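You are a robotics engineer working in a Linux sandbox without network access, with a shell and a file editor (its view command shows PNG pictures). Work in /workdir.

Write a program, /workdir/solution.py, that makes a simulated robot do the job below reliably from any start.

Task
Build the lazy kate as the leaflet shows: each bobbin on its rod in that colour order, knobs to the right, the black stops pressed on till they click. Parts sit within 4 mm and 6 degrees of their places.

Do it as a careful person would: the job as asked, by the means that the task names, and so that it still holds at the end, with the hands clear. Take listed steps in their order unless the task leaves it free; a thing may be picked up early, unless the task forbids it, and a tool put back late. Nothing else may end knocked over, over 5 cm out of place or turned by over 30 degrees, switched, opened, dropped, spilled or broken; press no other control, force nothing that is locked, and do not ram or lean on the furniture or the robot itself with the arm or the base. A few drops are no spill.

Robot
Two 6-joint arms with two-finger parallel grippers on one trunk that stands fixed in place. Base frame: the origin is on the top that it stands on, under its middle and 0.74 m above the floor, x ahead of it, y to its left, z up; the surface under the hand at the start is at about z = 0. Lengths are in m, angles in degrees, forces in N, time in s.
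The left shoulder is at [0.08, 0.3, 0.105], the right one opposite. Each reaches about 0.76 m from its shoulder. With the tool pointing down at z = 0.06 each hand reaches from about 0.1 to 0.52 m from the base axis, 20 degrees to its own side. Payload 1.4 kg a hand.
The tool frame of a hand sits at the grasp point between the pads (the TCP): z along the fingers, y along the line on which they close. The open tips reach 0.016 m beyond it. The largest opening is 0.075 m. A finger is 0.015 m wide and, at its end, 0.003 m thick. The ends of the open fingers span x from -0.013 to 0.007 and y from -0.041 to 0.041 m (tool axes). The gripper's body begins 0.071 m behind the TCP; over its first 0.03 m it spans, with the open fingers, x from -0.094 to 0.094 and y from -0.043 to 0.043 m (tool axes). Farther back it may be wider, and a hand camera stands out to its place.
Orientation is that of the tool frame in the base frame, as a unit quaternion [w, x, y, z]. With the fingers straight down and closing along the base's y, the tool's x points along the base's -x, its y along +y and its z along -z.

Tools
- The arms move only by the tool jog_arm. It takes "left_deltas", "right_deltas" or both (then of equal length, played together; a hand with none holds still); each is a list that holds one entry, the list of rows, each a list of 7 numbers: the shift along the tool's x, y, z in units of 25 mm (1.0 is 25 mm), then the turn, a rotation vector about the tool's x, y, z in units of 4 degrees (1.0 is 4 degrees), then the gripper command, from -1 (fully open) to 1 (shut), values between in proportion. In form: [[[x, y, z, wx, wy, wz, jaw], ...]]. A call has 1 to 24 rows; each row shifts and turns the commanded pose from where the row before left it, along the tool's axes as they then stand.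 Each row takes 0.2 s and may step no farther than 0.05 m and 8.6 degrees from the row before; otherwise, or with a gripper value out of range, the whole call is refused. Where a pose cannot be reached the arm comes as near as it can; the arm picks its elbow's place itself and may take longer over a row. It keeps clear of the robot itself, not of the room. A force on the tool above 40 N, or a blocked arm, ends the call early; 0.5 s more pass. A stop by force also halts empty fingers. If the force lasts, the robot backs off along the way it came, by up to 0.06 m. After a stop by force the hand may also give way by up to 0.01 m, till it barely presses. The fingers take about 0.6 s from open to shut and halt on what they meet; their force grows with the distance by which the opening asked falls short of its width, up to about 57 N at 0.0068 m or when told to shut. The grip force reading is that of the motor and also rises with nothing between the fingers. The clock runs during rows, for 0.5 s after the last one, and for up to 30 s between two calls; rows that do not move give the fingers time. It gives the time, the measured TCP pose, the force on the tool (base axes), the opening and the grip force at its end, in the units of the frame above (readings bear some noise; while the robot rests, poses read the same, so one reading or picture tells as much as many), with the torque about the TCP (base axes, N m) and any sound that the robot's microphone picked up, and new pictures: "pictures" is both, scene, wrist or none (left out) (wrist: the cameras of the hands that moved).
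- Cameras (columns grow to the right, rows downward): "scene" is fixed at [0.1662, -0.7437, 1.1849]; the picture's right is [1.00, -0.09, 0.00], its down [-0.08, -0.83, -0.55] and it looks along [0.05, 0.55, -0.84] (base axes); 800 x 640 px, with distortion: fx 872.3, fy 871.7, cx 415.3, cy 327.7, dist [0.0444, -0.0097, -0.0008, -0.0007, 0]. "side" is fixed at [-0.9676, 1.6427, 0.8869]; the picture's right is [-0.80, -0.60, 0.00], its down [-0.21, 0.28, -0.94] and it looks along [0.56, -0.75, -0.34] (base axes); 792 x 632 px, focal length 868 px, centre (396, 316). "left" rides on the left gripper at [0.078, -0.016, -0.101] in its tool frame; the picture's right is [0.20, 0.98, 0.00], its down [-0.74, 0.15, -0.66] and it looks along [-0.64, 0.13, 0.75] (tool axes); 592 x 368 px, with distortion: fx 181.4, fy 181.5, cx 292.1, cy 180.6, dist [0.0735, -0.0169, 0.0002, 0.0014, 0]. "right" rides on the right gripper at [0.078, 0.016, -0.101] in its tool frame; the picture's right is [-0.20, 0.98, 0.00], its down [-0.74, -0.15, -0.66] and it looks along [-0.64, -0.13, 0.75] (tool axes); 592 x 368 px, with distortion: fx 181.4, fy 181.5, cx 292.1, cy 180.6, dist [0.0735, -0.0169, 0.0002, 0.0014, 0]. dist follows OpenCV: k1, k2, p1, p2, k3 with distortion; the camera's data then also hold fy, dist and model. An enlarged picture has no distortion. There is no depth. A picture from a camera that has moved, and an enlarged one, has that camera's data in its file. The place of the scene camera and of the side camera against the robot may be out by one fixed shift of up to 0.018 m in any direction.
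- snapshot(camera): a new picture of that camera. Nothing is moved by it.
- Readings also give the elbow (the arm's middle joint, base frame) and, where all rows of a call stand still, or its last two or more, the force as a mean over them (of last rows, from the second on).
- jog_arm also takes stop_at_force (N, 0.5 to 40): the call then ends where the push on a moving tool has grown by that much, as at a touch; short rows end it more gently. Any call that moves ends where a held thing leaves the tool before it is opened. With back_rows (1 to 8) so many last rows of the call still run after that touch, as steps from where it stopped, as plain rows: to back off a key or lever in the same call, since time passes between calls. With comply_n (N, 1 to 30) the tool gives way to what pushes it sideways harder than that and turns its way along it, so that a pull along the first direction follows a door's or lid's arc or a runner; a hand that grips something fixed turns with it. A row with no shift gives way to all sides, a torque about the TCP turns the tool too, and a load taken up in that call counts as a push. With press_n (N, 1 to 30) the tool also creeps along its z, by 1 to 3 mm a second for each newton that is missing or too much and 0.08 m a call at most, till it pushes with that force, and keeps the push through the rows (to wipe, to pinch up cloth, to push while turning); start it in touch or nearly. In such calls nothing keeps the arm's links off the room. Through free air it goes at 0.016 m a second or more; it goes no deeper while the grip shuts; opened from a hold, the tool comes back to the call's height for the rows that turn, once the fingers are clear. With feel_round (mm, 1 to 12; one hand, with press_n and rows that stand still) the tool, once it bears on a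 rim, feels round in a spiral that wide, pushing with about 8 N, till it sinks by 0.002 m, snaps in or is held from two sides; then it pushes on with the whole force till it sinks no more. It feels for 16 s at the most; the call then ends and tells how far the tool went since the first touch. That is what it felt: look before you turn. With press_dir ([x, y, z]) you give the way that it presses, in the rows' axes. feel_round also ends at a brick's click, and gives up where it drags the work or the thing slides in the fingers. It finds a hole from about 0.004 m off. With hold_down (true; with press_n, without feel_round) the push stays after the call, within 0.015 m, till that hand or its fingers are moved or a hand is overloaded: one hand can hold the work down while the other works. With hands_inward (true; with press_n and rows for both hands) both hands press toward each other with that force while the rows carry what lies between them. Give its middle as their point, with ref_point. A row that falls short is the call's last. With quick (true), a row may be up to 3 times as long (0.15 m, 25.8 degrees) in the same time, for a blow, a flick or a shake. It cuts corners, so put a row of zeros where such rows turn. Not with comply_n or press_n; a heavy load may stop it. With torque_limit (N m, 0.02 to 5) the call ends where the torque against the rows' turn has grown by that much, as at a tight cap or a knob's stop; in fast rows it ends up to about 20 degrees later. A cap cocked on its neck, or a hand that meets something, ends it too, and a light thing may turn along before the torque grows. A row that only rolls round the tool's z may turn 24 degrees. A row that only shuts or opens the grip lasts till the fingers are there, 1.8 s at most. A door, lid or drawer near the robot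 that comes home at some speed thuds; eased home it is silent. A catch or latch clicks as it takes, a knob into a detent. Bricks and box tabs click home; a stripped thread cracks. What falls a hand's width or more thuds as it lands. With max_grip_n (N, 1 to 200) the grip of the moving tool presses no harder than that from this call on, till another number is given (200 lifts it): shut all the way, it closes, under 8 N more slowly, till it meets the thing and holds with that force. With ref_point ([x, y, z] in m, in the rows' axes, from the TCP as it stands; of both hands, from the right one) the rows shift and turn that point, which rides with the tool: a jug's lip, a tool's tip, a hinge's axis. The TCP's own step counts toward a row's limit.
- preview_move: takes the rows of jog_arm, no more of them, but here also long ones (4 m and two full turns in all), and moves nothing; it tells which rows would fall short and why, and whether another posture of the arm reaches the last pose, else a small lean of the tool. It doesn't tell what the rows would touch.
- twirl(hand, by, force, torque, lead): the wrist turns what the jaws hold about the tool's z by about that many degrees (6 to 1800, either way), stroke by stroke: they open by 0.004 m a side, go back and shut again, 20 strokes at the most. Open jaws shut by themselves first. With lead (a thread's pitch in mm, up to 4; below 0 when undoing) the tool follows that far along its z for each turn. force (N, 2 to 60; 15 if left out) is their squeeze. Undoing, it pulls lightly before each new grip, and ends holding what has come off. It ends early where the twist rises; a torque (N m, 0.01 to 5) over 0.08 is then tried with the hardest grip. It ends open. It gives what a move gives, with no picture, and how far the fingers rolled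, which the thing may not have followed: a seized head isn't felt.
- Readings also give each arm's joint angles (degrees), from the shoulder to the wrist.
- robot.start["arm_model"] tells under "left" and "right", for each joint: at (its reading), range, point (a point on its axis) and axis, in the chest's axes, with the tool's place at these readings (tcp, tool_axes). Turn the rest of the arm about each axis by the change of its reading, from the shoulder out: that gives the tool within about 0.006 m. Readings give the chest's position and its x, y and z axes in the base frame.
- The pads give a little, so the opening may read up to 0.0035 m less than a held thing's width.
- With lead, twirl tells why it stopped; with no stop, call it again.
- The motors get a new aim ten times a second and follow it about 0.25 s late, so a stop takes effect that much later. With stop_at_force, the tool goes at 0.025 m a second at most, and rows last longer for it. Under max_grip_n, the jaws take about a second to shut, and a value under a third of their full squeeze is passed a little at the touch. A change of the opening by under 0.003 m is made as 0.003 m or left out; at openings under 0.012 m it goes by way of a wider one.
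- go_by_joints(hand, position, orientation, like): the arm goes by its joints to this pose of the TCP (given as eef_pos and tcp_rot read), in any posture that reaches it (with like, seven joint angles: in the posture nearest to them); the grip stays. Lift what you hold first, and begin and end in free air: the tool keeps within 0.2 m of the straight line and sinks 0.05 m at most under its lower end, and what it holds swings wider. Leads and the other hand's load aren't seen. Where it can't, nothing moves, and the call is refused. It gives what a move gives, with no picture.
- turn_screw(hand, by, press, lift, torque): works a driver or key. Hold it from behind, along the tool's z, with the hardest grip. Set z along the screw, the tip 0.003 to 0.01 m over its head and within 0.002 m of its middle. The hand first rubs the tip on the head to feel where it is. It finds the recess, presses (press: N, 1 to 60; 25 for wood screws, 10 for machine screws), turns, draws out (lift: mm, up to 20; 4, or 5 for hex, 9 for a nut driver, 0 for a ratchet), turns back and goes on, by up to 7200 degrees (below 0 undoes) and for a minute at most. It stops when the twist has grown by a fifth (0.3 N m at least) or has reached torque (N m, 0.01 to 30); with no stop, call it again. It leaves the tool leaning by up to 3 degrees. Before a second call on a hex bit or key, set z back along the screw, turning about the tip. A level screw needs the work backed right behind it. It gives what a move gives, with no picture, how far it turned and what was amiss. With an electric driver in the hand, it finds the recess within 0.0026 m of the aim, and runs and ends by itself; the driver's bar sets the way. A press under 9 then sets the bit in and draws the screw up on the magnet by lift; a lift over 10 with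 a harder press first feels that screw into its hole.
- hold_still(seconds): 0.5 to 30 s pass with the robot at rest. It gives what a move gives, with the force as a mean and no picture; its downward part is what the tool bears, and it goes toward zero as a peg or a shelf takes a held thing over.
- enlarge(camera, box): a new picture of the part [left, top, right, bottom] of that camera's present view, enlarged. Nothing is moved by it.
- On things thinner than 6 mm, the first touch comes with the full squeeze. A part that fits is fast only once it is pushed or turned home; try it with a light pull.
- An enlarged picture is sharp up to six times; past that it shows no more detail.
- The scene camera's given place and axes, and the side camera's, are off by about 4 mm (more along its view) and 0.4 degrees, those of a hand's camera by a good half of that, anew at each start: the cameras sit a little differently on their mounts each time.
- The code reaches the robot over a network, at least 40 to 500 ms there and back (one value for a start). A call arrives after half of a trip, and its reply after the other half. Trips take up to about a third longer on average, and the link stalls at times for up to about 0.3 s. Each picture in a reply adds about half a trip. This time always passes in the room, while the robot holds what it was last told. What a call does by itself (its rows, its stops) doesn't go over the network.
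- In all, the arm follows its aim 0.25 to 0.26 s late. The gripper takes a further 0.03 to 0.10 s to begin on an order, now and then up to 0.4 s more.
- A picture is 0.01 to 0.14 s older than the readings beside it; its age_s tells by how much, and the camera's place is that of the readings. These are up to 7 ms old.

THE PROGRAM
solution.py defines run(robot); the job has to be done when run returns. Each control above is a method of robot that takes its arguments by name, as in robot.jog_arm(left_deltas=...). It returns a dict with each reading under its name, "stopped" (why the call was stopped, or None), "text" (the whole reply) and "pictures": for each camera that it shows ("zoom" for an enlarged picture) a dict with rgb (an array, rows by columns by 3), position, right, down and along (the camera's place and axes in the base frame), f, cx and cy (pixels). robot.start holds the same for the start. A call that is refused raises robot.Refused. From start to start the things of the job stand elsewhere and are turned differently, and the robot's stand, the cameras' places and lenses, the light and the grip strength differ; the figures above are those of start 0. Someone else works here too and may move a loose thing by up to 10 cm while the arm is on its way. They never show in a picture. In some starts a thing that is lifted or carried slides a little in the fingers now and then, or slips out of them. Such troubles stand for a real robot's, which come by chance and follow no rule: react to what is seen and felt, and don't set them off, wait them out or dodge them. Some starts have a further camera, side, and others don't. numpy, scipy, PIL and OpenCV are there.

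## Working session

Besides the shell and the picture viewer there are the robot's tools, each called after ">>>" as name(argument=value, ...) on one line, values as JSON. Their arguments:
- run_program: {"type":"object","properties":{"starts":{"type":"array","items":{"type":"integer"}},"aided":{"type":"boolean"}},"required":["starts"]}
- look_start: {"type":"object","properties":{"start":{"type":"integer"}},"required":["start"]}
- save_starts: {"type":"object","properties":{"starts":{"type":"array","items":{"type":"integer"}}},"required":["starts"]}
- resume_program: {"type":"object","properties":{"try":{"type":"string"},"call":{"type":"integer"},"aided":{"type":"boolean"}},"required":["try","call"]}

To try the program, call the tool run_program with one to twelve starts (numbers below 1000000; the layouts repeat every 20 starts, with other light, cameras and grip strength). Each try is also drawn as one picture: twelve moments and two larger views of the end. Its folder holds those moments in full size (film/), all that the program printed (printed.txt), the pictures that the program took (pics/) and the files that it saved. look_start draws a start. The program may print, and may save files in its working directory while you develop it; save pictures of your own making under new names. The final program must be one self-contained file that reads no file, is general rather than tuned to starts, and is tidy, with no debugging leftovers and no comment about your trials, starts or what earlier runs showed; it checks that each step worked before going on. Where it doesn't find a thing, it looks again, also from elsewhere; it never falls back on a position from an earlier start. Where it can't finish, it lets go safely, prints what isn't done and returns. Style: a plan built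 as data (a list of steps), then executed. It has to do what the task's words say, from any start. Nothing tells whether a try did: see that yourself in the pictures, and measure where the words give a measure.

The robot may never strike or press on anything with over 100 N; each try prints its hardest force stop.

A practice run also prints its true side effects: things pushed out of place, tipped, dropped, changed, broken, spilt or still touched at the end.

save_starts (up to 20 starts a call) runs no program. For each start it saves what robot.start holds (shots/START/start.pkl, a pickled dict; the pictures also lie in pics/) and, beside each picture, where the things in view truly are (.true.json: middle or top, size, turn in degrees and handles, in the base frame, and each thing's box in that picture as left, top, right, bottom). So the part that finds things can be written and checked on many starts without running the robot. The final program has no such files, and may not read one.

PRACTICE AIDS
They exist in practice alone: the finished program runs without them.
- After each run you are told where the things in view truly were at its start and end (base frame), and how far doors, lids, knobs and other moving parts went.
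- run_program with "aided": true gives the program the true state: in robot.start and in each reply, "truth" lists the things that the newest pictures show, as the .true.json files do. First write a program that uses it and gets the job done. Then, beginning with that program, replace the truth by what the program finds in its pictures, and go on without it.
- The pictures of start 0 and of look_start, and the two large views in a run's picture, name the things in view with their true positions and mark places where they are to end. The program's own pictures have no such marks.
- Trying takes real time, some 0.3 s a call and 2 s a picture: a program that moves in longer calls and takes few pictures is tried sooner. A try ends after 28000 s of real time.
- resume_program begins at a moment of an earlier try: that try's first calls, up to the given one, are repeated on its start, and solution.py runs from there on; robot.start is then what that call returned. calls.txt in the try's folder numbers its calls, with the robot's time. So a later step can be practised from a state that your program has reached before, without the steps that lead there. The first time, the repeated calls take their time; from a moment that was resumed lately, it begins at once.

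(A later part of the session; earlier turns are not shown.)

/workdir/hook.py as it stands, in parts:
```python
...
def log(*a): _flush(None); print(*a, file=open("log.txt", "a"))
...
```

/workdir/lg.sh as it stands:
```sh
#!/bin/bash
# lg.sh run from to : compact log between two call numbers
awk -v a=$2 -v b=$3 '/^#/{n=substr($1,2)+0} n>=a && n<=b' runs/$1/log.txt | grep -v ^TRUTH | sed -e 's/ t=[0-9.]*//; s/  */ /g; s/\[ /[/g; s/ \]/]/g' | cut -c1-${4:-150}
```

>>> run_program(starts=[21,23,29,30,33,34,35,36,38,54], aided=true)

```text
start 21: the program ran to its end; ended at 745 s after 421 calls; force stops 0; side effects: none; picture: runs/013_start21/film.png
truly, at the start (base frame, m): kate side board middle [0.267, 0.29, 0.039], turned -90.0 degrees; kate side board middle [0.267, 0.35, 0.039], turned -90.0 degrees; red plying bobbin middle [0.361, 0.12, 0.035], turned 0.0 degrees; bobbin rod middle [0.192, -0.358, 0.027], turned -178.0 degrees; yellow plying bobbin middle [0.181, 0.12, 0.035], turned 0.0 degrees; bobbin rod middle [0.267, -0.358, 0.027], turned -178.0 degrees; teal plying bobbin middle [0.271, 0.12, 0.035], turned 0.0 degrees; bobbin rod middle [0.342, -0.358, 0.027], turned -178.0 degrees; yarn guide post middle [0.357, 0.22, 0.054], turned -90.0 degrees; rod stop middle [0.169, 0.22, 0.019], turned 0.0 degrees; rod stop middle [0.224, 0.22, 0.019], turned 0.0 degrees; rod stop middle [0.279, 0.22, 0.019], turned 0.0 degrees; lazy kate leaflet middle [0.561, -0.104, 0.133], turned -84.0 degrees; yellow t-shirt middle [0.236, 0.53, 0.032], its own corners (two of the hem, then the upper outer ends) [[0.24, 0.451, 0.001], [0.232, 0.523, 0.001], [0.334, 0.579, 0.001], [0.159, 0.475, 0.001]], the middle of its top edge [0.258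, 0.614, 0.005], 20% lying open; lazy kate base middle [0.265, -0.045, 0.018], turned -90.0 degrees; lazy kate kit board middle [0.267, -0.045, 0.014], turned -90.0 degrees
truly, at the end (base frame, m): kate side board middle [0.277, -0.096, 0.047], turned -90.0 degrees; kate side board middle [0.277, 0.006, 0.047], turned -90.0 degrees; red plying bobbin middle [0.209, -0.045, 0.057], turned 0.0 degrees; bobbin rod middle [0.344, -0.051, 0.059], turned 180.0 degrees; yellow plying bobbin middle [0.276, -0.045, 0.057], turned 0.0 degrees; bobbin rod middle [0.276, -0.051, 0.059], turned -1.0 degrees; teal plying bobbin middle [0.345, -0.045, 0.057], turned 0.0 degrees; bobbin rod middle [0.209, -0.051, 0.059], turned 180.0 degrees; yarn guide post middle [0.158, -0.045, 0.056], turned -91.0 degrees; rod stop middle [0.209, 0.023, 0.059], turned 0.0 degrees; rod stop middle [0.277, 0.023, 0.059], turned 0.0 degrees; rod stop middle [0.345, 0.023, 0.059], turned 0.0 degrees; lazy kate base middle [0.265, -0.045, 0.018], turned -90.0 degrees; lazy kate kit board middle [0.267, -0.045, 0.014], turned -90.0 degrees; cream napkin middle [0.277, -0.592, 0.022], its own corners [[0.358, -0.522, 0.001], [0.319, -0.643, 0.001], [0.292, -0.707, 0.001], [0.247, -0.537, 0.045]], 24% lying open; lazy kate leaflet middle [0.561, -0.104, 0.133], turned -84.0 degrees

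start 23: the program ran to its end; ended at 656 s after 443 calls; force stops 0; side effects: none; picture: runs/013_start23/film.png
truly, at the start (base frame, m): kate side board middle [0.267, 0.29, 0.039], turned -90.0 degrees; kate side board middle [0.267, 0.35, 0.039], turned -90.0 degrees; red plying bobbin middle [0.361, 0.12, 0.035], turned 0.0 degrees; bobbin rod middle [0.192, -0.358, 0.027], turned -178.0 degrees; yellow plying bobbin middle [0.181, 0.12, 0.035], turned 0.0 degrees; bobbin rod middle [0.267, -0.358, 0.027], turned -178.0 degrees; teal plying bobbin middle [0.271, 0.12, 0.035], turned 0.0 degrees; bobbin rod middle [0.342, -0.358, 0.027], turned -178.0 degrees; yarn guide post middle [0.357, 0.22, 0.054], turned -90.0 degrees; rod stop middle [0.169, 0.22, 0.019], turned 0.0 degrees; rod stop middle [0.224, 0.22, 0.019], turned 0.0 degrees; rod stop middle [0.279, 0.22, 0.019], turned 0.0 degrees; lazy kate leaflet middle [0.545, -0.043, 0.133], turned -94.0 degrees; yellow t-shirt middle [0.236, 0.53, 0.032], its own corners (two of the hem, then the upper outer ends) [[0.24, 0.451, 0.001], [0.232, 0.523, 0.001], [0.334, 0.579, 0.001], [0.159, 0.475, 0.001]], the middle of its top edge [0.258, 0.614, 0.005], 20% lying open; lazy kate base middle [0.265, -0.045, 0.018], turned -90.0 degrees; lazy kate kit board middle [0.267, -0.045, 0.014], turned -90.0 degrees
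truly, at the end (base frame, m): kate side board middle [0.276, -0.095, 0.047], turned -90.0 degrees; kate side board middle [0.276, 0.007, 0.047], turned -90.0 degrees; red plying bobbin middle [0.207, -0.043, 0.057], turned 0.0 degrees; bobbin rod middle [0.344, -0.049, 0.059], turned -180.0 degrees; yellow plying bobbin middle [0.276, -0.044, 0.057], turned 0.0 degrees; bobbin rod middle [0.276, -0.049, 0.059], turned 180.0 degrees; teal plying bobbin middle [0.344, -0.044, 0.057], turned 0.0 degrees; bobbin rod middle [0.207, -0.049, 0.059], turned 180.0 degrees; yarn guide post middle [0.157, -0.044, 0.056], turned -89.0 degrees; rod stop middle [0.208, 0.025, 0.059], turned 0.0 degrees; rod stop middle [0.276, 0.025, 0.059], turned 0.0 degrees; rod stop middle [0.344, 0.025, 0.059], turned 0.0 degrees; lazy kate base middle [0.264, -0.044, 0.018], turned -90.0 degrees; lazy kate kit board middle [0.267, -0.045, 0.014], turned -90.0 degrees; cream napkin middle [0.277, -0.592, 0.022], its own corners [[0.358, -0.522, 0.001], [0.319, -0.643, 0.001], [0.292, -0.707, 0.001], [0.247, -0.537, 0.045]], 24% lying open; lazy kate leaflet middle [0.545, -0.043, 0.133], turned -94.0 degrees
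setback 1 the right board isn't in its place

start 29: the program ran to its end; ended at 561 s after 417 calls; force stops 0; side effects: none; picture: runs/013_start29/film.png
truly, at the start (base frame, m): kate side board middle [0.317, 0.44, 0.039], turned -90.0 degrees; kate side board middle [0.317, 0.5, 0.039], turned -90.0 degrees; red plying bobbin middle [0.411, 0.27, 0.035], turned 0.0 degrees; bobbin rod middle [0.242, -0.208, 0.027], turned -178.0 degrees; yellow plying bobbin middle [0.231, 0.27, 0.035], turned 0.0 degrees; bobbin rod middle [0.317, -0.208, 0.027], turned -178.0 degrees; teal plying bobbin middle [0.321, 0.27, 0.035], turned 0.0 degrees; bobbin rod middle [0.392, -0.208, 0.027], turned -178.0 degrees; yarn guide post middle [0.407, 0.37, 0.054], turned -90.0 degrees; rod stop middle [0.219, 0.37, 0.019], turned 0.0 degrees; rod stop middle [0.274, 0.37, 0.019], turned 0.0 degrees; rod stop middle [0.329, 0.37, 0.019], turned 0.0 degrees; cream napkin middle [0.327, -0.442, 0.022], its own corners [[0.408, -0.372, 0.001], [0.369, -0.493, 0.001], [0.342, -0.557, 0.001], [0.297, -0.387, 0.045]], 24% lying open; lazy kate base middle [0.315, 0.105, 0.018], turned -90.0 degrees; lazy kate kit board middle [0.317, 0.105, 0.014], turned -90.0 degrees; lazy kate leaflet middle [0.615, 0.065, 0.133], turned -101.0 degrees
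truly, at the end (base frame, m): kate side board middle [0.328, 0.055, 0.047], turned -90.0 degrees; kate side board middle [0.328, 0.157, 0.047], turned -90.0 degrees; red plying bobbin middle [0.26, 0.107, 0.057], turned 0.0 degrees; bobbin rod middle [0.396, 0.1, 0.059], turned -180.0 degrees; yellow plying bobbin middle [0.328, 0.106, 0.057], turned 0.0 degrees; bobbin rod middle [0.328, 0.099, 0.059], turned 180.0 degrees; teal plying bobbin middle [0.396, 0.107, 0.057], turned 0.0 degrees; bobbin rod middle [0.26, 0.101, 0.059], turned -180.0 degrees; yarn guide post middle [0.209, 0.105, 0.056], turned -90.0 degrees; rod stop middle [0.26, 0.175, 0.059], turned 180.0 degrees; rod stop middle [0.328, 0.173, 0.059], turned 0.0 degrees; rod stop middle [0.395, 0.174, 0.059], turned 0.0 degrees; lazy kate base middle [0.315, 0.105, 0.018], turned -90.0 degrees; lazy kate kit board middle [0.317, 0.105, 0.014], turned -90.0 degrees; cream napkin middle [0.327, -0.442, 0.022], its own corners [[0.408, -0.372, 0.001], [0.369, -0.493, 0.001], [0.342, -0.557, 0.001], [0.297, -0.387, 0.045]], 24% lying open; lazy kate leaflet middle [0.615, 0.065, 0.133], turned -101.0 degrees

start 30: the program ran to its end; ended at 610 s after 421 calls; force stops 0; side effects: none; picture: runs/013_start30/film.png
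truly, at the start (base frame, m): kate side board middle [0.317, 0.29, 0.039], turned -90.0 degrees; kate side board middle [0.317, 0.35, 0.039], turned -90.0 degrees; red plying bobbin middle [0.411, 0.12, 0.035], turned 0.0 degrees; bobbin rod middle [0.242, -0.358, 0.027], turned -178.0 degrees; yellow plying bobbin middle [0.231, 0.12, 0.035], turned 0.0 degrees; bobbin rod middle [0.317, -0.358, 0.027], turned -178.0 degrees; teal plying bobbin middle [0.321, 0.12, 0.035], turned 0.0 degrees; bobbin rod middle [0.392, -0.358, 0.027], turned -178.0 degrees; yarn guide post middle [0.407, 0.22, 0.054], turned -90.0 degrees; rod stop middle [0.219, 0.22, 0.019], turned 0.0 degrees; rod stop middle [0.274, 0.22, 0.019], turned 0.0 degrees; rod stop middle [0.329, 0.22, 0.019], turned 0.0 degrees; yellow t-shirt middle [0.286, 0.53, 0.032], its own corners (two of the hem, then the upper outer ends) [[0.29, 0.451, 0.001], [0.282, 0.523, 0.001], [0.384, 0.579, 0.001], [0.209, 0.475, 0.001]], the middle of its top edge [0.308, 0.614, 0.005], 20% lying open; lazy kate base middle [0.315, -0.045, 0.018], turned -90.0 degrees; lazy kate leaflet middle [0.585, -0.071, 0.133], turned -91.0 degrees; lazy kate kit board middle [0.317, -0.045, 0.014], turned -90.0 degrees
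truly, at the end (base frame, m): kate side board middle [0.327, -0.096, 0.047], turned -90.0 degrees; kate side board middle [0.327, 0.006, 0.047], turned -90.0 degrees; red plying bobbin middle [0.259, -0.043, 0.057], turned -1.0 degrees; bobbin rod middle [0.394, -0.052, 0.059], turned 180.0 degrees; yellow plying bobbin middle [0.326, -0.045, 0.057], turned 0.0 degrees; bobbin rod middle [0.326, -0.051, 0.059], turned 180.0 degrees; teal plying bobbin middle [0.395, -0.046, 0.057], turned 0.0 degrees; bobbin rod middle [0.259, -0.049, 0.059], turned 180.0 degrees; yarn guide post middle [0.208, -0.045, 0.056], turned -92.0 degrees; rod stop middle [0.259, 0.025, 0.059], turned 0.0 degrees; rod stop middle [0.327, 0.023, 0.059], turned 0.0 degrees; rod stop middle [0.395, 0.022, 0.059], turned 0.0 degrees; lazy kate base middle [0.315, -0.045, 0.018], turned -90.0 degrees; lazy kate kit board middle [0.317, -0.045, 0.014], turned -90.0 degrees; cream napkin middle [0.327, -0.592, 0.022], its own corners [[0.408, -0.522, 0.001], [0.369, -0.643, 0.001], [0.342, -0.707, 0.001], [0.297, -0.537, 0.045]], 24% lying open; lazy kate leaflet middle [0.585, -0.071, 0.133], turned -91.0 degrees

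start 33: the program ran to its end; ended at 612 s after 435 calls; force stops 0; side effects: none; picture: runs/013_start33/film.png
truly, at the start (base frame, m): kate side board middle [0.317, 0.39, 0.039], turned -90.0 degrees; kate side board middle [0.317, 0.45, 0.039], turned -90.0 degrees; red plying bobbin middle [0.411, 0.22, 0.035], turned 0.0 degrees; bobbin rod middle [0.242, -0.258, 0.027], turned -178.0 degrees; yellow plying bobbin middle [0.231, 0.22, 0.035], turned 0.0 degrees; bobbin rod middle [0.317, -0.258, 0.027], turned -178.0 degrees; teal plying bobbin middle [0.321, 0.22, 0.035], turned 0.0 degrees; bobbin rod middle [0.392, -0.258, 0.027], turned -178.0 degrees; yarn guide post middle [0.407, 0.32, 0.054], turned -90.0 degrees; rod stop middle [0.219, 0.32, 0.019], turned 0.0 degrees; rod stop middle [0.274, 0.32, 0.019], turned 0.0 degrees; rod stop middle [0.329, 0.32, 0.019], turned 0.0 degrees; cream napkin middle [0.327, -0.492, 0.022], its own corners [[0.408, -0.422, 0.001], [0.369, -0.543, 0.001], [0.342, -0.607, 0.001], [0.297, -0.437, 0.045]], 24% lying open; lazy kate base middle [0.315, 0.055, 0.018], turned -90.0 degrees; lazy kate kit board middle [0.317, 0.055, 0.014], turned -90.0 degrees; lazy kate leaflet middle [0.587, 0.052, 0.133], turned -93.0 degrees
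truly, at the end (base frame, m): kate side board middle [0.327, 0.004, 0.047], turned -90.0 degrees; kate side board middle [0.327, 0.106, 0.047], turned -90.0 degrees; red plying bobbin middle [0.258, 0.057, 0.057], turned 0.0 degrees; bobbin rod middle [0.394, 0.05, 0.059], turned -180.0 degrees; yellow plying bobbin middle [0.327, 0.057, 0.057], turned 0.0 degrees; bobbin rod middle [0.327, 0.05, 0.059], turned 180.0 degrees; teal plying bobbin middle [0.395, 0.056, 0.057], turned 0.0 degrees; bobbin rod middle [0.258, 0.051, 0.059], turned -180.0 degrees; yarn guide post middle [0.208, 0.055, 0.056], turned -89.0 degrees; rod stop middle [0.258, 0.125, 0.059], turned 0.0 degrees; rod stop middle [0.327, 0.124, 0.059], turned 0.0 degrees; rod stop middle [0.394, 0.124, 0.059], turned 0.0 degrees; lazy kate base middle [0.315, 0.055, 0.018], turned -90.0 degrees; lazy kate kit board middle [0.317, 0.055, 0.014], turned -90.0 degrees; cream napkin middle [0.327, -0.492, 0.022], its own corners [[0.408, -0.422, 0.001], [0.369, -0.543, 0.001], [0.342, -0.607, 0.001], [0.297, -0.437, 0.045]], 24% lying open; lazy kate leaflet middle [0.587, 0.052, 0.133], turned -93.0 degrees

start 34: the program ran to its end; ended at 245 s after 159 calls; force stops 0; side effects: kate side is still touched; picture: runs/013_start34/film.png
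truly, at the start (base frame, m): kate side board middle [0.317, 0.24, 0.039], turned -90.0 degrees; kate side board middle [0.317, 0.3, 0.039], turned -90.0 degrees; red plying bobbin middle [0.411, 0.07, 0.035], turned 0.0 degrees; bobbin rod middle [0.242, -0.408, 0.027], turned -178.0 degrees; yellow plying bobbin middle [0.231, 0.07, 0.035], turned 0.0 degrees; bobbin rod middle [0.317, -0.408, 0.027], turned -178.0 degrees; teal plying bobbin middle [0.321, 0.07, 0.035], turned 0.0 degrees; bobbin rod middle [0.392, -0.408, 0.027], turned -178.0 degrees; yarn guide post middle [0.407, 0.17, 0.054], turned -90.0 degrees; rod stop middle [0.219, 0.17, 0.019], turned 0.0 degrees; rod stop middle [0.274, 0.17, 0.019], turned 0.0 degrees; rod stop middle [0.329, 0.17, 0.019], turned 0.0 degrees; yellow t-shirt middle [0.286, 0.48, 0.032], its own corners (two of the hem, then the upper outer ends) [[0.29, 0.401, 0.001], [0.282, 0.473, 0.001], [0.384, 0.529, 0.001], [0.209, 0.425, 0.001]], the middle of its top edge [0.308, 0.564, 0.005], 20% lying open; lazy kate leaflet middle [0.581, -0.136, 0.133], turned -89.0 degrees; lazy kate base middle [0.315, -0.095, 0.018], turned -90.0 degrees; lazy kate kit board middle [0.317, -0.095, 0.014], turned -90.0 degrees
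truly, at the end (base frame, m): kate side board middle [0.328, -0.146, 0.047], turned -90.0 degrees; kate side board middle [0.328, -0.045, 0.055], turned -90.0 degrees; red plying bobbin middle [0.412, 0.07, 0.035], turned 0.0 degrees; bobbin rod middle [0.241, -0.408, 0.027], turned 179.0 degrees; yellow plying bobbin middle [0.232, 0.07, 0.035], turned 0.0 degrees; bobbin rod middle [0.316, -0.408, 0.027], turned 179.0 degrees; teal plying bobbin middle [0.322, 0.07, 0.035], turned 0.0 degrees; bobbin rod middle [0.391, -0.408, 0.027], turned 179.0 degrees; yarn guide post middle [0.407, 0.17, 0.054], turned -90.0 degrees; rod stop middle [0.219, 0.17, 0.019], turned 1.0 degrees; rod stop middle [0.274, 0.17, 0.019], turned 1.0 degrees; rod stop middle [0.329, 0.17, 0.019], turned 1.0 degrees; lazy kate base middle [0.315, -0.095, 0.018], turned -90.0 degrees; lazy kate kit board middle [0.317, -0.095, 0.014], turned -90.0 degrees; lazy kate leaflet middle [0.581, -0.136, 0.133], turned -89.0 degrees; cream napkin middle [0.327, -0.642, 0.022], its own corners [[0.408, -0.572, 0.001], [0.369, -0.693, 0.001], [0.342, -0.757, 0.001], [0.297, -0.587, 0.045]], 24% lying open
setback 1 the right board isn't in its place
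setback 1 the right board isn't in its place
setback 2 the left board isn't in its place
setback 2 the left board isn't in its place
setback 2 the left board isn't in its place

start 35: the program ran to its end; ended at 557 s after 414 calls; force stops 0; side effects: none; picture: runs/013_start35/film.png
truly, at the start (base frame, m): kate side board middle [0.317, 0.39, 0.039], turned -90.0 degrees; kate side board middle [0.317, 0.45, 0.039], turned -90.0 degrees; red plying bobbin middle [0.411, 0.22, 0.035], turned 0.0 degrees; bobbin rod middle [0.242, -0.258, 0.027], turned -178.0 degrees; yellow plying bobbin middle [0.231, 0.22, 0.035], turned 0.0 degrees; bobbin rod middle [0.317, -0.258, 0.027], turned -178.0 degrees; teal plying bobbin middle [0.321, 0.22, 0.035], turned 0.0 degrees; bobbin rod middle [0.392, -0.258, 0.027], turned -178.0 degrees; yarn guide post middle [0.407, 0.32, 0.054], turned -90.0 degrees; rod stop middle [0.219, 0.32, 0.019], turned 0.0 degrees; rod stop middle [0.274, 0.32, 0.019], turned 0.0 degrees; rod stop middle [0.329, 0.32, 0.019], turned 0.0 degrees; cream napkin middle [0.327, -0.492, 0.022], its own corners [[0.408, -0.422, 0.001], [0.369, -0.543, 0.001], [0.342, -0.607, 0.001], [0.297, -0.437, 0.045]], 24% lying open; lazy kate base middle [0.315, 0.055, 0.018], turned -90.0 degrees; lazy kate kit board middle [0.317, 0.055, 0.014], turned -90.0 degrees; lazy kate leaflet middle [0.615, 0.062, 0.133], turned -85.0 degrees
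truly, at the end (base frame, m): kate side board middle [0.327, 0.004, 0.047], turned -90.0 degrees; kate side board middle [0.327, 0.107, 0.047], turned -90.0 degrees; red plying bobbin middle [0.259, 0.056, 0.057], turned 0.0 degrees; bobbin rod middle [0.394, 0.051, 0.059], turned 180.0 degrees; yellow plying bobbin middle [0.327, 0.056, 0.057], turned -1.0 degrees; bobbin rod middle [0.327, 0.05, 0.059], turned 180.0 degrees; teal plying bobbin middle [0.395, 0.056, 0.057], turned 0.0 degrees; bobbin rod middle [0.259, 0.051, 0.059], turned 180.0 degrees; yarn guide post middle [0.208, 0.055, 0.056], turned -90.0 degrees; rod stop middle [0.259, 0.125, 0.059], turned 0.0 degrees; rod stop middle [0.327, 0.124, 0.059], turned 0.0 degrees; rod stop middle [0.395, 0.125, 0.059], turned 0.0 degrees; lazy kate base middle [0.315, 0.055, 0.018], turned -90.0 degrees; lazy kate kit board middle [0.317, 0.055, 0.014], turned -90.0 degrees; cream napkin middle [0.327, -0.492, 0.022], its own corners [[0.408, -0.422, 0.001], [0.369, -0.543, 0.001], [0.342, -0.607, 0.001], [0.297, -0.437, 0.045]], 24% lying open; lazy kate leaflet middle [0.615, 0.062, 0.133], turned -85.0 degrees
setback 9 the near rod didn't enter the right board

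start 36: the program ran to its end; ended at 651 s after 427 calls; force stops 0; side effects: none; picture: runs/013_start36/film.png
truly, at the start (base frame, m): kate side board middle [0.317, 0.34, 0.039], turned -90.0 degrees; kate side board middle [0.317, 0.4, 0.039], turned -90.0 degrees; red plying bobbin middle [0.411, 0.17, 0.035], turned 0.0 degrees; bobbin rod middle [0.242, -0.308, 0.027], turned -178.0 degrees; yellow plying bobbin middle [0.231, 0.17, 0.035], turned 0.0 degrees; bobbin rod middle [0.317, -0.308, 0.027], turned -178.0 degrees; teal plying bobbin middle [0.321, 0.17, 0.035], turned 0.0 degrees; bobbin rod middle [0.392, -0.308, 0.027], turned -178.0 degrees; yarn guide post middle [0.407, 0.27, 0.054], turned -90.0 degrees; rod stop middle [0.219, 0.27, 0.019], turned 0.0 degrees; rod stop middle [0.274, 0.27, 0.019], turned 0.0 degrees; rod stop middle [0.329, 0.27, 0.019], turned 0.0 degrees; cream napkin middle [0.327, -0.542, 0.022], its own corners [[0.408, -0.472, 0.001], [0.369, -0.593, 0.001], [0.342, -0.657, 0.001], [0.297, -0.487, 0.045]], 24% lying open; lazy kate leaflet middle [0.594, -0.061, 0.133], turned -86.0 degrees; yellow t-shirt middle [0.286, 0.58, 0.032], its own corners (two of the hem, then the upper outer ends) [[0.29, 0.501, 0.001], [0.282, 0.573, 0.001], [0.384, 0.629, 0.001], [0.209, 0.525, 0.001]], the middle of its top edge [0.308, 0.664, 0.005], 20% lying open; lazy kate base middle [0.315, 0.005, 0.018], turned -90.0 degrees
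truly, at the end (base frame, m): kate side board middle [0.328, -0.045, 0.047], turned -90.0 degrees; kate side board middle [0.327, 0.057, 0.047], turned -90.0 degrees; red plying bobbin middle [0.259, 0.008, 0.057], turned 0.0 degrees; bobbin rod middle [0.396, 0.0, 0.059], turned -179.0 degrees; yellow plying bobbin middle [0.327, 0.008, 0.057], turned 0.0 degrees; bobbin rod middle [0.327, 0.001, 0.059], turned -180.0 degrees; teal plying bobbin middle [0.396, 0.008, 0.057], turned 0.0 degrees; bobbin rod middle [0.259, 0.001, 0.059], turned -179.0 degrees; yarn guide post middle [0.209, 0.005, 0.056], turned -88.0 degrees; rod stop middle [0.258, 0.075, 0.059], turned 1.0 degrees; rod stop middle [0.327, 0.075, 0.059], turned 0.0 degrees; rod stop middle [0.395, 0.074, 0.059], turned 1.0 degrees; lazy kate base middle [0.315, 0.005, 0.018], turned -90.0 degrees; lazy kate kit board middle [0.317, 0.005, 0.014], turned -90.0 degrees; cream napkin middle [0.327, -0.542, 0.022], its own corners [[0.408, -0.472, 0.001], [0.369, -0.593, 0.001], [0.342, -0.657, 0.001], [0.297, -0.487, 0.045]], 24% lying open; lazy kate leaflet middle [0.594, -0.061, 0.133], turned -86.0 degrees

start 38: the program ran to its end; ended at 648 s after 437 calls; force stops 0; side effects: none; picture: runs/013_start38/film.png
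truly, at the start (base frame, m): kate side board middle [0.267, 0.29, 0.039], turned -90.0 degrees; kate side board middle [0.267, 0.35, 0.039], turned -90.0 degrees; red plying bobbin middle [0.361, 0.12, 0.035], turned 0.0 degrees; bobbin rod middle [0.192, -0.358, 0.027], turned -178.0 degrees; yellow plying bobbin middle [0.181, 0.12, 0.035], turned 0.0 degrees; bobbin rod middle [0.267, -0.358, 0.027], turned -178.0 degrees; teal plying bobbin middle [0.271, 0.12, 0.035], turned 0.0 degrees; bobbin rod middle [0.342, -0.358, 0.027], turned -178.0 degrees; yarn guide post middle [0.357, 0.22, 0.054], turned -90.0 degrees; rod stop middle [0.169, 0.22, 0.019], turned 0.0 degrees; rod stop middle [0.224, 0.22, 0.019], turned 0.0 degrees; rod stop middle [0.279, 0.22, 0.019], turned 0.0 degrees; lazy kate leaflet middle [0.544, -0.056, 0.133], turned -86.0 degrees; yellow t-shirt middle [0.236, 0.53, 0.032], its own corners (two of the hem, then the upper outer ends) [[0.24, 0.451, 0.001], [0.232, 0.523, 0.001], [0.334, 0.579, 0.001], [0.159, 0.475, 0.001]], the middle of its top edge [0.258, 0.614, 0.005], 20% lying open; lazy kate base middle [0.265, -0.045, 0.018], turned -90.0 degrees; lazy kate kit board middle [0.267, -0.045, 0.014], turned -90.0 degrees
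truly, at the end (base frame, m): kate side board middle [0.276, -0.096, 0.047], turned -90.0 degrees; kate side board middle [0.276, 0.006, 0.047], turned -90.0 degrees; red plying bobbin middle [0.208, -0.045, 0.057], turned 0.0 degrees; bobbin rod middle [0.344, -0.05, 0.059], turned 0.0 degrees; yellow plying bobbin middle [0.276, -0.045, 0.057], turned 0.0 degrees; bobbin rod middle [0.276, -0.051, 0.059], turned -180.0 degrees; teal plying bobbin middle [0.344, -0.044, 0.057], turned 0.0 degrees; bobbin rod middle [0.208, -0.051, 0.059], turned 180.0 degrees; yarn guide post middle [0.158, -0.045, 0.056], turned -92.0 degrees; rod stop middle [0.208, 0.023, 0.059], turned 0.0 degrees; rod stop middle [0.276, 0.023, 0.059], turned 0.0 degrees; rod stop middle [0.344, 0.024, 0.059], turned 0.0 degrees; lazy kate base middle [0.265, -0.045, 0.018], turned -90.0 degrees; lazy kate kit board middle [0.267, -0.045, 0.014], turned -90.0 degrees; cream napkin middle [0.277, -0.592, 0.022], its own corners [[0.358, -0.522, 0.001], [0.319, -0.643, 0.001], [0.292, -0.707, 0.001], [0.247, -0.537, 0.045]], 24% lying open; lazy kate leaflet middle [0.544, -0.056, 0.133], turned -86.0 degrees

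start 54: the program ran to its end; ended at 608 s after 417 calls; force stops 0; side effects: none; picture: runs/013_start54/film.png
truly, at the start (base frame, m): kate side board middle [0.317, 0.24, 0.039], turned -90.0 degrees; kate side board middle [0.317, 0.3, 0.039], turned -90.0 degrees; red plying bobbin middle [0.411, 0.07, 0.035], turned 0.0 degrees; bobbin rod middle [0.242, -0.408, 0.027], turned -178.0 degrees; yellow plying bobbin middle [0.231, 0.07, 0.035], turned 0.0 degrees; bobbin rod middle [0.317, -0.408, 0.027], turned -178.0 degrees; teal plying bobbin middle [0.321, 0.07, 0.035], turned 0.0 degrees; bobbin rod middle [0.392, -0.408, 0.027], turned -178.0 degrees; yarn guide post middle [0.407, 0.17, 0.054], turned -90.0 degrees; rod stop middle [0.219, 0.17, 0.019], turned 0.0 degrees; rod stop middle [0.274, 0.17, 0.019], turned 0.0 degrees; rod stop middle [0.329, 0.17, 0.019], turned 0.0 degrees; yellow t-shirt middle [0.286, 0.48, 0.032], its own corners (two of the hem, then the upper outer ends) [[0.29, 0.401, 0.001], [0.282, 0.473, 0.001], [0.384, 0.529, 0.001], [0.209, 0.425, 0.001]], the middle of its top edge [0.308, 0.564, 0.005], 20% lying open; lazy kate leaflet middle [0.581, -0.136, 0.133], turned -89.0 degrees; lazy kate base middle [0.315, -0.095, 0.018], turned -90.0 degrees; lazy kate kit board middle [0.317, -0.095, 0.014], turned -90.0 degrees
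truly, at the end (base frame, m): kate side board middle [0.327, -0.146, 0.047], turned -90.0 degrees; kate side board middle [0.327, -0.044, 0.047], turned -90.0 degrees; red plying bobbin middle [0.258, -0.097, 0.057], turned 0.0 degrees; bobbin rod middle [0.395, -0.102, 0.059], turned -180.0 degrees; yellow plying bobbin middle [0.326, -0.096, 0.057], turned 0.0 degrees; bobbin rod middle [0.326, -0.102, 0.059], turned 180.0 degrees; teal plying bobbin middle [0.395, -0.096, 0.057], turned 0.0 degrees; bobbin rod middle [0.258, -0.102, 0.059], turned 180.0 degrees; yarn guide post middle [0.208, -0.094, 0.056], turned -92.0 degrees; rod stop middle [0.259, -0.028, 0.059], turned 0.0 degrees; rod stop middle [0.326, -0.028, 0.059], turned 0.0 degrees; rod stop middle [0.394, -0.028, 0.059], turned 0.0 degrees; lazy kate base middle [0.315, -0.095, 0.018], turned -90.0 degrees; lazy kate kit board middle [0.317, -0.095, 0.014], turned -90.0 degrees; cream napkin middle [0.327, -0.642, 0.022], its own corners [[0.408, -0.572, 0.001], [0.369, -0.693, 0.001], [0.342, -0.757, 0.001], [0.297, -0.587, 0.045]], 24% lying open; lazy kate leaflet middle [0.581, -0.136, 0.133], turned -89.0 degrees
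```

```bash
cd /workdir; for s in 21 23 29 30 33 34 35 36 38 54; do echo "=== $s"; grep -E "^(REFIT|SETBACK|FAILED|TRUTH)" runs/013_start$s/log.txt | sed -e 's/  */ /g' | cut -c1-110 | head -12; done
```

```text
=== 21
REFIT left board (140.0, 197) (167.0, 201) [-0.1 -0.7 0.3 -1.4 0.1 0.1]
REFIT far rod (81.0, 125) (99.0, 126) [-0.8 -2.6 -7. -8.7 0.2 1. ]
TRUTH 92 20 bobbin rod [ 349. -198. 78.] None
TRUTH 95 18 bobbin rod [ 349. -185. 75.] None
REFIT far rod (99.0, 287) (178.0, 293) [ 1. 1.4 9. 0.9 -0.6 0. ]
REFIT far rod (161.0, 292) (237.0, 298) [-0. -0. -1.5 7.3 -0. -0.7]
REFIT middle rod (108.0, 155) (127.0, 151) [-0.5 0. 0.2 0.1 0.2 0.2]
=== 23
TRUTH 17 23 kate side board [266. 290. 41.] None
TRUTH 21 26 kate side board [278. -91. 65.] None
REFIT right board (124.0, 401) (228.0, 437) [ -1.8 -0.3 -21.3 0.1 7.1 -0.2]
REFIT right board (120.0, 311) (169.0, 299) [-0.2 2.5 -2.1 -3.7 -0.4 -0.2]
SETBACK 1 the right board isn't in its place
=== 29
REFIT yellow bobbin (57.0, 135) (107.0, 134) [ 0.1 0.2 0. 2.1 0. -0.1]
TRUTH 332 13 rod stop [279. 371. 46.] None
=== 30
TRUTH 3 14 kate side board [317. 290. 39.] None
TRUTH 3 14 kate side board [317. 350. 39.] None
TRUTH 3 13 red plying bobbin [411. 120. 35.] None
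TRUTH 3 14 yellow plying bobbin [231. 120. 35.] None
TRUTH 3 14 teal plying bobbin [321. 120. 35.] None
TRUTH 3 13 yarn guide post [407. 220. 54.] None
TRUTH 3 14 rod stop [219. 220. 19.] None
TRUTH 3 14 rod stop [274. 220. 19.] None
TRUTH 3 13 rod stop [329. 220. 19.] None
TRUTH 3 12 lazy kate base [315. -45. 18.] None
REFIT left board (141.0, 203) (168.0, 206) [-0.3 0.4 0.1 0.7 0.5 0.3]
TRUTH 62 12 bobbin rod [ 390. -357. 27.] None
=== 33
TRUTH 12 12 kate side board [317. 450. 39.] None
TRUTH 18 12 kate side board [317. 391. 63.] None
TRUTH 18 12 yarn guide post [407. 320. 54.] None
TRUTH 25 12 rod stop [219. 320. 19.] None
TRUTH 25 12 rod stop [274. 320. 19.] None
TRUTH 25 13 rod stop [329. 320. 19.] None
TRUTH 48 16 kate side board [316. 451. 62.] None
TRUTH 48 13 red plying bobbin [411. 220. 35.] None
TRUTH 107 12 teal plying bobbin [322. 222. 60.] None
TRUTH 221 13 bobbin rod [394. 51. 59.] None
TRUTH 221 12 teal plying bobbin [395. 57. 57.] None
TRUTH 256 15 red plying bobbin [411. 221. 58.] None
=== 34
SETBACK 1 the right board isn't in its place
SETBACK 1 the right board isn't in its place
SETBACK 2 the left board isn't in its place
SETBACK 2 the left board isn't in its place
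SETBACK 2 the left board isn't in its place
=== 35
REFIT left board (152.0, 201) (176.0, 199) [-0.1 -0.7 0.3 -1.5 -0. 0.1]
REFIT left board (266.0, 424) (328.0, 422) [ 0. 0.4 -0.2 0.7 0. -0. ]
SETBACK 9 the near rod didn't enter the right board
=== 36
TRUTH 18 12 kate side board [317. 400. 39.] None
TRUTH 50 13 kate side board [317. 402. 64.] None
TRUTH 104 12 yarn guide post [407. 270. 54.] None
TRUTH 182 12 rod stop [329. 270. 19.] None
TRUTH 299 12 rod stop [329. 269. 47.] None
REFIT far stop (26.0, 96) (90.0, 96) [ 0.9 -1.9 3.5 -0.7 -0.4 0.1]
TRUTH 400 13 yarn guide post [406. 270. 78.] None
=== 38
REFIT left board (143.0, 274) (177.0, 276) [-0.1 0.6 -3.1 -0.1 0.9 0.2]
REFIT far rod (111.0, 159) (147.0, 161) [-0.2 0.1 0.1 1.6 0.1 0.1]
=== 54
```

```bash
cd /workdir && ./lg.sh 013_start34 22 62 140
```

```text
#22 fit 1.0s surprise 4.4 bas:272/353 rigboa:157/213 midrod:36/53
#22 fit 0.3s surprise 0.5 rigboa:157/211
#23 | l3 at [293.3 -148.7 89.3] off [1.1 -0.6 -0.4 -0.1 -0.1 0.2] F [1.8 -6.9 1.1] w 11.5
#25 fit 0.3s surprise 4.2 bas:405/551 rigboa:299/426 yelbob:62/93
#25 fit 0.5s surprise 1.2 rigboa:298/428
#26 | l1 at [292.7 -150.3 91.7] off [1.7 -2.3 1.2 -0.8 -0.3 0.3] F [0.1 4.5 -2.4] w 11.5
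#27 | l1 at [292.6 -150. 92.3] off [1.9 -3.4 3. -0.7 -0.5 0.4] F [-1.5 5. -2.3] w 11.5
#28 | l1 at [292.1 -148.6 89.8] off [1.8 -3.1 2.1 -0.5 -0.6 0.5] F [0.2 -2.3 0.] w 11.5
line up right board [1.3 0.5] [0.4 0.3]
#29 | l17 at [294.8 -151.4 77.4] off [3.4 -3.7 3.2 -0.6 -0.6 0.4] F [0. 0.5 0.1] w 11.5
#31 fit 0.8s surprise 3.4 bas:487/550 rigboa:231/341 yelbob:67/107
#31 fit 0.4s surprise 0.6 rigboa:230/342
dipped 6.80463529174207 [4. 0.4 15.5 -0.6 -6. 0.2]
#32 | l21 at [295. -150.3 68.8] off [1. 0.6 6.5 0.6 -0.8 0.3] F [-2.4 -3.4 8.2] w 11.5
#33 | l7 at [293.1 -150.3 67.2] off [11.7 -7.5 14.6 -1.8 -3.8 0.5] F [-2. 3.8 10.2] w 11.5
#34 | l4 at [294.4 -151.5 70.3] off [1.3 -1.1 3.1 0.4 -0.3 0.2] F [-3.4 6.3 -3.1] w 11.5
#36 fit 0.8s surprise 4.9 bas:473/537 rigboa:183/287 yelbob:63/106 redbob:95/139
#36 fit 0.3s surprise 0.5 rigboa:184/288
#36 fit 0.3s surprise 0.5 rigboa:185/286
check right board [-0.7 -0.7 5.5 1.1 -3.1 0.] (183.0, 287)
SETBACK 1 the right board isn't in its place
watch right 0 [72. 65.5 58.9 71.1 64.5 58. 70.2 57.4 57.1]
#37 | l8 at [295.6 -150.8 106.7] off [3.2 -2. 0.7 -0.3 -0.4 0.4] F [1.5 -5.3 0.6] w 11.5
#39 fit 0.8s surprise 3.2 bas:257/343 rigboa:158/195 midrod:38/55
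#40 | l3 at [294.8 -150.4 92.5] off [2.6 -1.9 2. 0.2 -0.4 0.3] F [-1.3 3.6 -2.4] w 11.5
#42 fit 0.3s surprise 3.8 bas:408/568 rigboa:301/416 lefboa:19/31
#42 fit 0.4s surprise 0.9 rigboa:311/416
#43 | l1 at [293.8 -148.2 90.3] off [3.7 -1. 1. 0.1 -0.7 0.5] F [2.8 -7.8 0.8] w 11.5
#44 | l1 at [293.2 -149.8 90.6] off [4.2 -2.4 1.1 -0.3 -1. 0.6] F [-0.2 1.5 -2.6] w 11.5
#45 | l1 at [292.9 -149.6 92.2] off [4.7 -3. 2.8 -0.2 -1.2 0.7] F [2.3 -4.5 1.] w 11.5
#46 | l1 at [291.7 -148. 89.4] off [4. -2. 0.8 -0.1 -0.9 0.4] F [2.7 -6.5 0.6] w 11.5
line up right board [4.8 0.6] [1.3 0.3]
#48 fit 0.3s surprise 2.4 bas:409/545 rigboa:280/428 yelbob:63/92
#48 fit 0.4s surprise 0.7 rigboa:279/428
#49 | l1 at [291.1 -148.8 89.6] off [3.6 -2.1 0.4 -0.1 -0.7 0.3] F [0. -0.6 -2.5] w 11.5
#50 | l1 at [291. -149.6 91.5] off [3.1 -3. 1.7 -0.3 -0.6 0.4] F [2.8 -6.5 -0.9] w 11.5
#51 | l1 at [291.5 -148.2 90.] off [2.9 -2.2 0.7 -0.2 -0.5 0.5] F [2.5 -5.7 0.5] w 11.5
line up right board [2.4 0.4] [0.9 0.2]
#52 | l16 at [293.5 -151.4 78.4] off [3.5 -2.4 2.3 -0.5 -0.8 0.] F [-2.1 8.6 -3.2] w 11.5
#54 fit 1.0s surprise 1.6 bas:487/552 rigboa:224/345 yelbob:73/109
#54 fit 0.4s surprise 0.5 rigboa:225/347
dipped 6.508652658514745 [1.7 -0.3 16.3 -0.7 -6.3 -0.4]
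#55 | l19 at [295. -150.2 69.7] off [0.8 1. 6.9 0.6 -0.7 0.2] F [-1.8 -4.1 5.9] w 11.5
#56 | l6 at [293.7 -150.7 67.7] off [10.9 -7. 13.2 -1.6 -3.4 0.5] F [-4.8 3.9 9.1] w 11.5
#57 | l4 at [294.6 -151.2 70.7] off [1. -0.4 3. -0. -0.3 -0.] F [-1.1 1.3 -1.3] w 11.5
#59 fit 0.8s surprise 4.6 bas:466/538 rigboa:178/285 yelbob:75/120
#59 fit 0.3s surprise 0.5 rigboa:176/284
#59 fit 0.3s surprise 0.5 rigboa:178/285
check right board [-0.7 -0.7 5.4 1.2 -3.1 0.] (178.0, 285)
SETBACK 1 the right board isn't in its place
watch right 0 [72. 65.5 58.9 71.1 64.5 58. 70.2 57.4 57.1]
#60 | l7 at [294.8 -151.5 106.4] off [2.2 -2.8 0. -0.3 -0.2 0.2] F [0.9 -2. -0.4] w 11.5
#62 fit 0.8s surprise 3.9 bas:257/342 rigboa:151/195
#62 fit 0.2s surprise 0.8 rigboa:157/196
```

```bash
cd /workdir && cat > stats.sh <<'EOF'
#!/bin/bash
for d in "$@"; do L=$d/log.txt; echo "$(basename $d) lineups $(grep -c '^line up' $L) second $(grep -c '^second' $L) between $(grep -c '^between' $L) postdips $(grep -c '^dipped \[' $L) refit $(grep -c '^REFIT' $L) setb $(grep -c '^SETBACK' $L) short $(grep -c 'out of reach' $L) heard $(grep -o 'heard: [a-z ]*' $L | sort | uniq -c | tr -s ' \n' ' ') Fmax $(grep -o 'F \[[^]]*\]' $L | tr -d 'F[]' | awk '{m=sqrt($1*$1+$2*$2+$3*$3); if(m>M)M=m} END{printf "%.0f",M}')"; done
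EOF
chmod +x stats.sh; ./stats.sh runs/013_*; for s in 21 23 36 54; do echo == $s; grep -E "^(check (right|left|post|far stop|near stop)|started|on tip|dipped \[)" runs/013_start$s/log.txt | sed -e 's/  */ /g' | cut -c1-100 | tail -14; done
```

```text
013_start21 lineups 25 second 3 between 3 postdips 1 refit 5 setb 0 short 1 heard  3 heard: snap  Fmax 20
013_start23 lineups 28 second 3 between 3 postdips 1 refit 2 setb 1 short 0 heard  3 heard: snap  Fmax 21
013_start29 lineups 21 second 3 between 3 postdips 1 refit 1 setb 0 short 0 heard  3 heard: snap  Fmax 25
013_start30 lineups 23 second 3 between 3 postdips 1 refit 2 setb 0 short 0 heard  3 heard: snap  Fmax 21
013_start33 lineups 26 second 3 between 3 postdips 2 refit 0 setb 0 short 0 heard  3 heard: snap  Fmax 22
013_start34 lineups 10 second 0 between 0 postdips 0 refit 0 setb 5 short 0 heard  Fmax 12
013_start35 lineups 22 second 3 between 3 postdips 1 refit 2 setb 1 short 0 heard  3 heard: snap  Fmax 22
013_start36 lineups 28 second 3 between 3 postdips 1 refit 1 setb 0 short 0 heard  3 heard: snap  Fmax 22
013_start38 lineups 28 second 3 between 3 postdips 1 refit 2 setb 0 short 0 heard  3 heard: snap  Fmax 27
013_start54 lineups 25 second 3 between 3 postdips 1 refit 0 setb 0 short 0 heard  3 heard: snap  Fmax 19
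== 21
check right board [-0.2 0.3 -0.1 -0.3 0.1 0.1] (186.0, 327)
check left board [-0.2 -0.2 -0.1 -0.2 0. 0.1] (188.0, 279)
check left board [-0.2 -0.1 -0.2 -0.3 0.2 0.3] (189.0, 328)
started [ -1. -48.2 -0.1] [ -1.1 -120.2 0.8 -0.4 0. -0. ]
started [ -0.3 -50.2 0.5] [ -0.4 -122.2 1.1 -0.3 0. -0. ]
started [ -0.8 -48.9 0.2] [ -0.9 -120.9 0.1 0. -0. -0.1]
on tip [-0.5 3.6 -0.8 -0. -0. 0.5] [-0.4 -3. -0.5 -0.1 -0. 0.1]
check far stop [-0.4 0.8 -0.9 -0.3 0. -0. ] (85.0, 106)
on tip [ 0. 3.9 -1.3 0.2 -0. -0. ] [ 0.4 -0.8 -0.4 -0.1 -0. 0.4]
on tip [-0.3 2.7 -0.6 -0.1 -0. 0.2] [ 0.2 -1.2 0.2 0.2 0. 0.7]
check near stop [-0.2 0.4 -1.2 -0.4 0. -0.5] (95.0, 109)
dipped [-1. 0.1 10. -0.1 0. -0.2]
check post [-0.1 -0.4 -0.6 -0.4 0.1 -0.1] (67.0, 140)
check post [ 0.2 -0.4 -0.3 -0.5 0.1 -1. ] (124.0, 166)
== 23
check right board [ 0.1 0.4 -0. 0.2 0. 0. ] (152.0, 332)
check left board [-0.2 0.1 -0.5 -0.2 0.1 0.1] (170.0, 268)
check left board [-0.2 0.2 -0.4 -0. 0.2 0.2] (199.0, 320)
started [ -0.6 -50. 0.8] [ -1.3 -122. 1.1 -0.1 0. -0.3]
started [ -0.4 -48.7 0.5] [ -0.6 -120.7 0.1 0.2 -0. -0.1]
started [ -0.5 -47.3 1. ] [ -0.6 -119.3 0.8 0.1 -0. -0.1]
on tip [ 0.4 1.5 -0.9 -0.2 -0. 0.1] [-0.8 -2.7 -0.3 0.3 -0. -0.2]
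check far stop [-0.7 2. -1.2 0.1 0. 0.4] (88.0, 102)
on tip [ 0.3 4.7 -0.5 0.4 0. 0.2] [ 0.3 0.5 -0.3 0.5 -0. -0.3]
on tip [-0.8 5.4 -0.4 0.1 0. 0.4] [ 0.2 -1.6 0.5 0. 0. 0.2]
check near stop [-0.9 1.6 -1.1 -0.4 0. -0.3] (86.0, 107)
dipped [-0.4 -0.3 9. -0.1 -0.3 0.1]
check post [-0.2 0.4 0.4 -0.9 0.1 -0.1] (71.0, 146)
check post [-0.1 0.2 0.4 -0.8 0. 0. ] (125.0, 174)
== 36
check right board [-0.3 0.3 -0.3 -0. -0. -0. ] (252.0, 335)
check left board [-0.3 0.9 -0.3 -1.7 0.1 0. ] (202.0, 279)
check left board [-0.4 0.3 -0.3 -0. 0.1 0. ] (229.0, 312)
started [ -0.5 -50. -0.6] [ -1. -122. -0.7 0. -0. -0.2]
started [ 0.3 -49.7 1. ] [ -0.2 -121.7 1.2 -0.1 0. -0.2]
started [ -0.4 -49.6 -0.4] [ -0.2 -121.6 1.3 -0.7 -0. 0.1]
on tip [-0.3 2.8 -0.4 -0.2 -0. 0.1] [-1.1 -3.2 -0.2 0.3 -0. -0.6]
check far stop [ 0.1 1.9 -1. -0.2 -0. 0.6] (87.0, 107)
on tip [ 0. 2.6 -0.5 -0.1 -0. 0.1] [ 2. -2.1 -0.5 -0.3 -0. 0.2]
on tip [-0.5 3.5 -0.7 0.4 0. 0. ] [ 1.1 -1.9 -0.1 0.3 0. 0.5]
check near stop [-0.4 2.6 -0.9 -0.1 -0. 0.1] (84.0, 102)
dipped [-1.2 -0.3 9.1 0. -0. -0.1]
check post [ 0.1 -0.1 -0.2 -1.4 -0.6 0.1] (78.0, 138)
check post [ 0.4 -0.3 -0.1 -0.1 0.1 -0. ] (132.0, 169)
== 54
check right board [-0.2 0.2 -0. -0.2 0. 0. ] (200.0, 344)
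check left board [-0.2 0.3 0.1 -0.2 0.1 0.2] (185.0, 275)
check left board [-0.2 0.3 -0.1 0.5 0.2 0.2] (206.0, 329)
started [ 0.7 -48.7 1. ] [ 0.5 -120.7 -0.1 0.4 -0. -0.1]
started [ -0.4 -46.4 -0.5] [ 0.3 -118.3 -0.1 -0.2 -0. 0.3]
started [ -0.4 -47.2 -0.4] [ 0.2 -119.2 -0.1 -0.2 -0. 0.2]
on tip [-0.5 5.5 -0.4 0.5 0. 0. ] [-1.4 -2.8 -0.5 -0.1 0. -0.3]
check far stop [-0.7 0. -1.2 0.1 -0. -0.1] (93.0, 104)
on tip [-0.4 3.1 -1.3 0.5 -0. -0.4] [-0.4 -1. -0.3 -0.1 -0. 0.3]
on tip [ 0.1 5.2 -0.5 0.6 0. 0.7] [ 0.3 -0.7 -0.2 -1. 0. -1. ]
check near stop [-0.1 -0.2 -1. -0.3 0. -0.4] (86.0, 107)
dipped [ 0.6 1.1 9.5 0.3 -0.2 0.4]
check post [ 0.1 0.9 0.6 -0.2 -1.5 -1.3] (49.0, 140)
check post [ 0.2 0.8 0.3 -0.1 0.2 -1. ] (109.0, 176)
```

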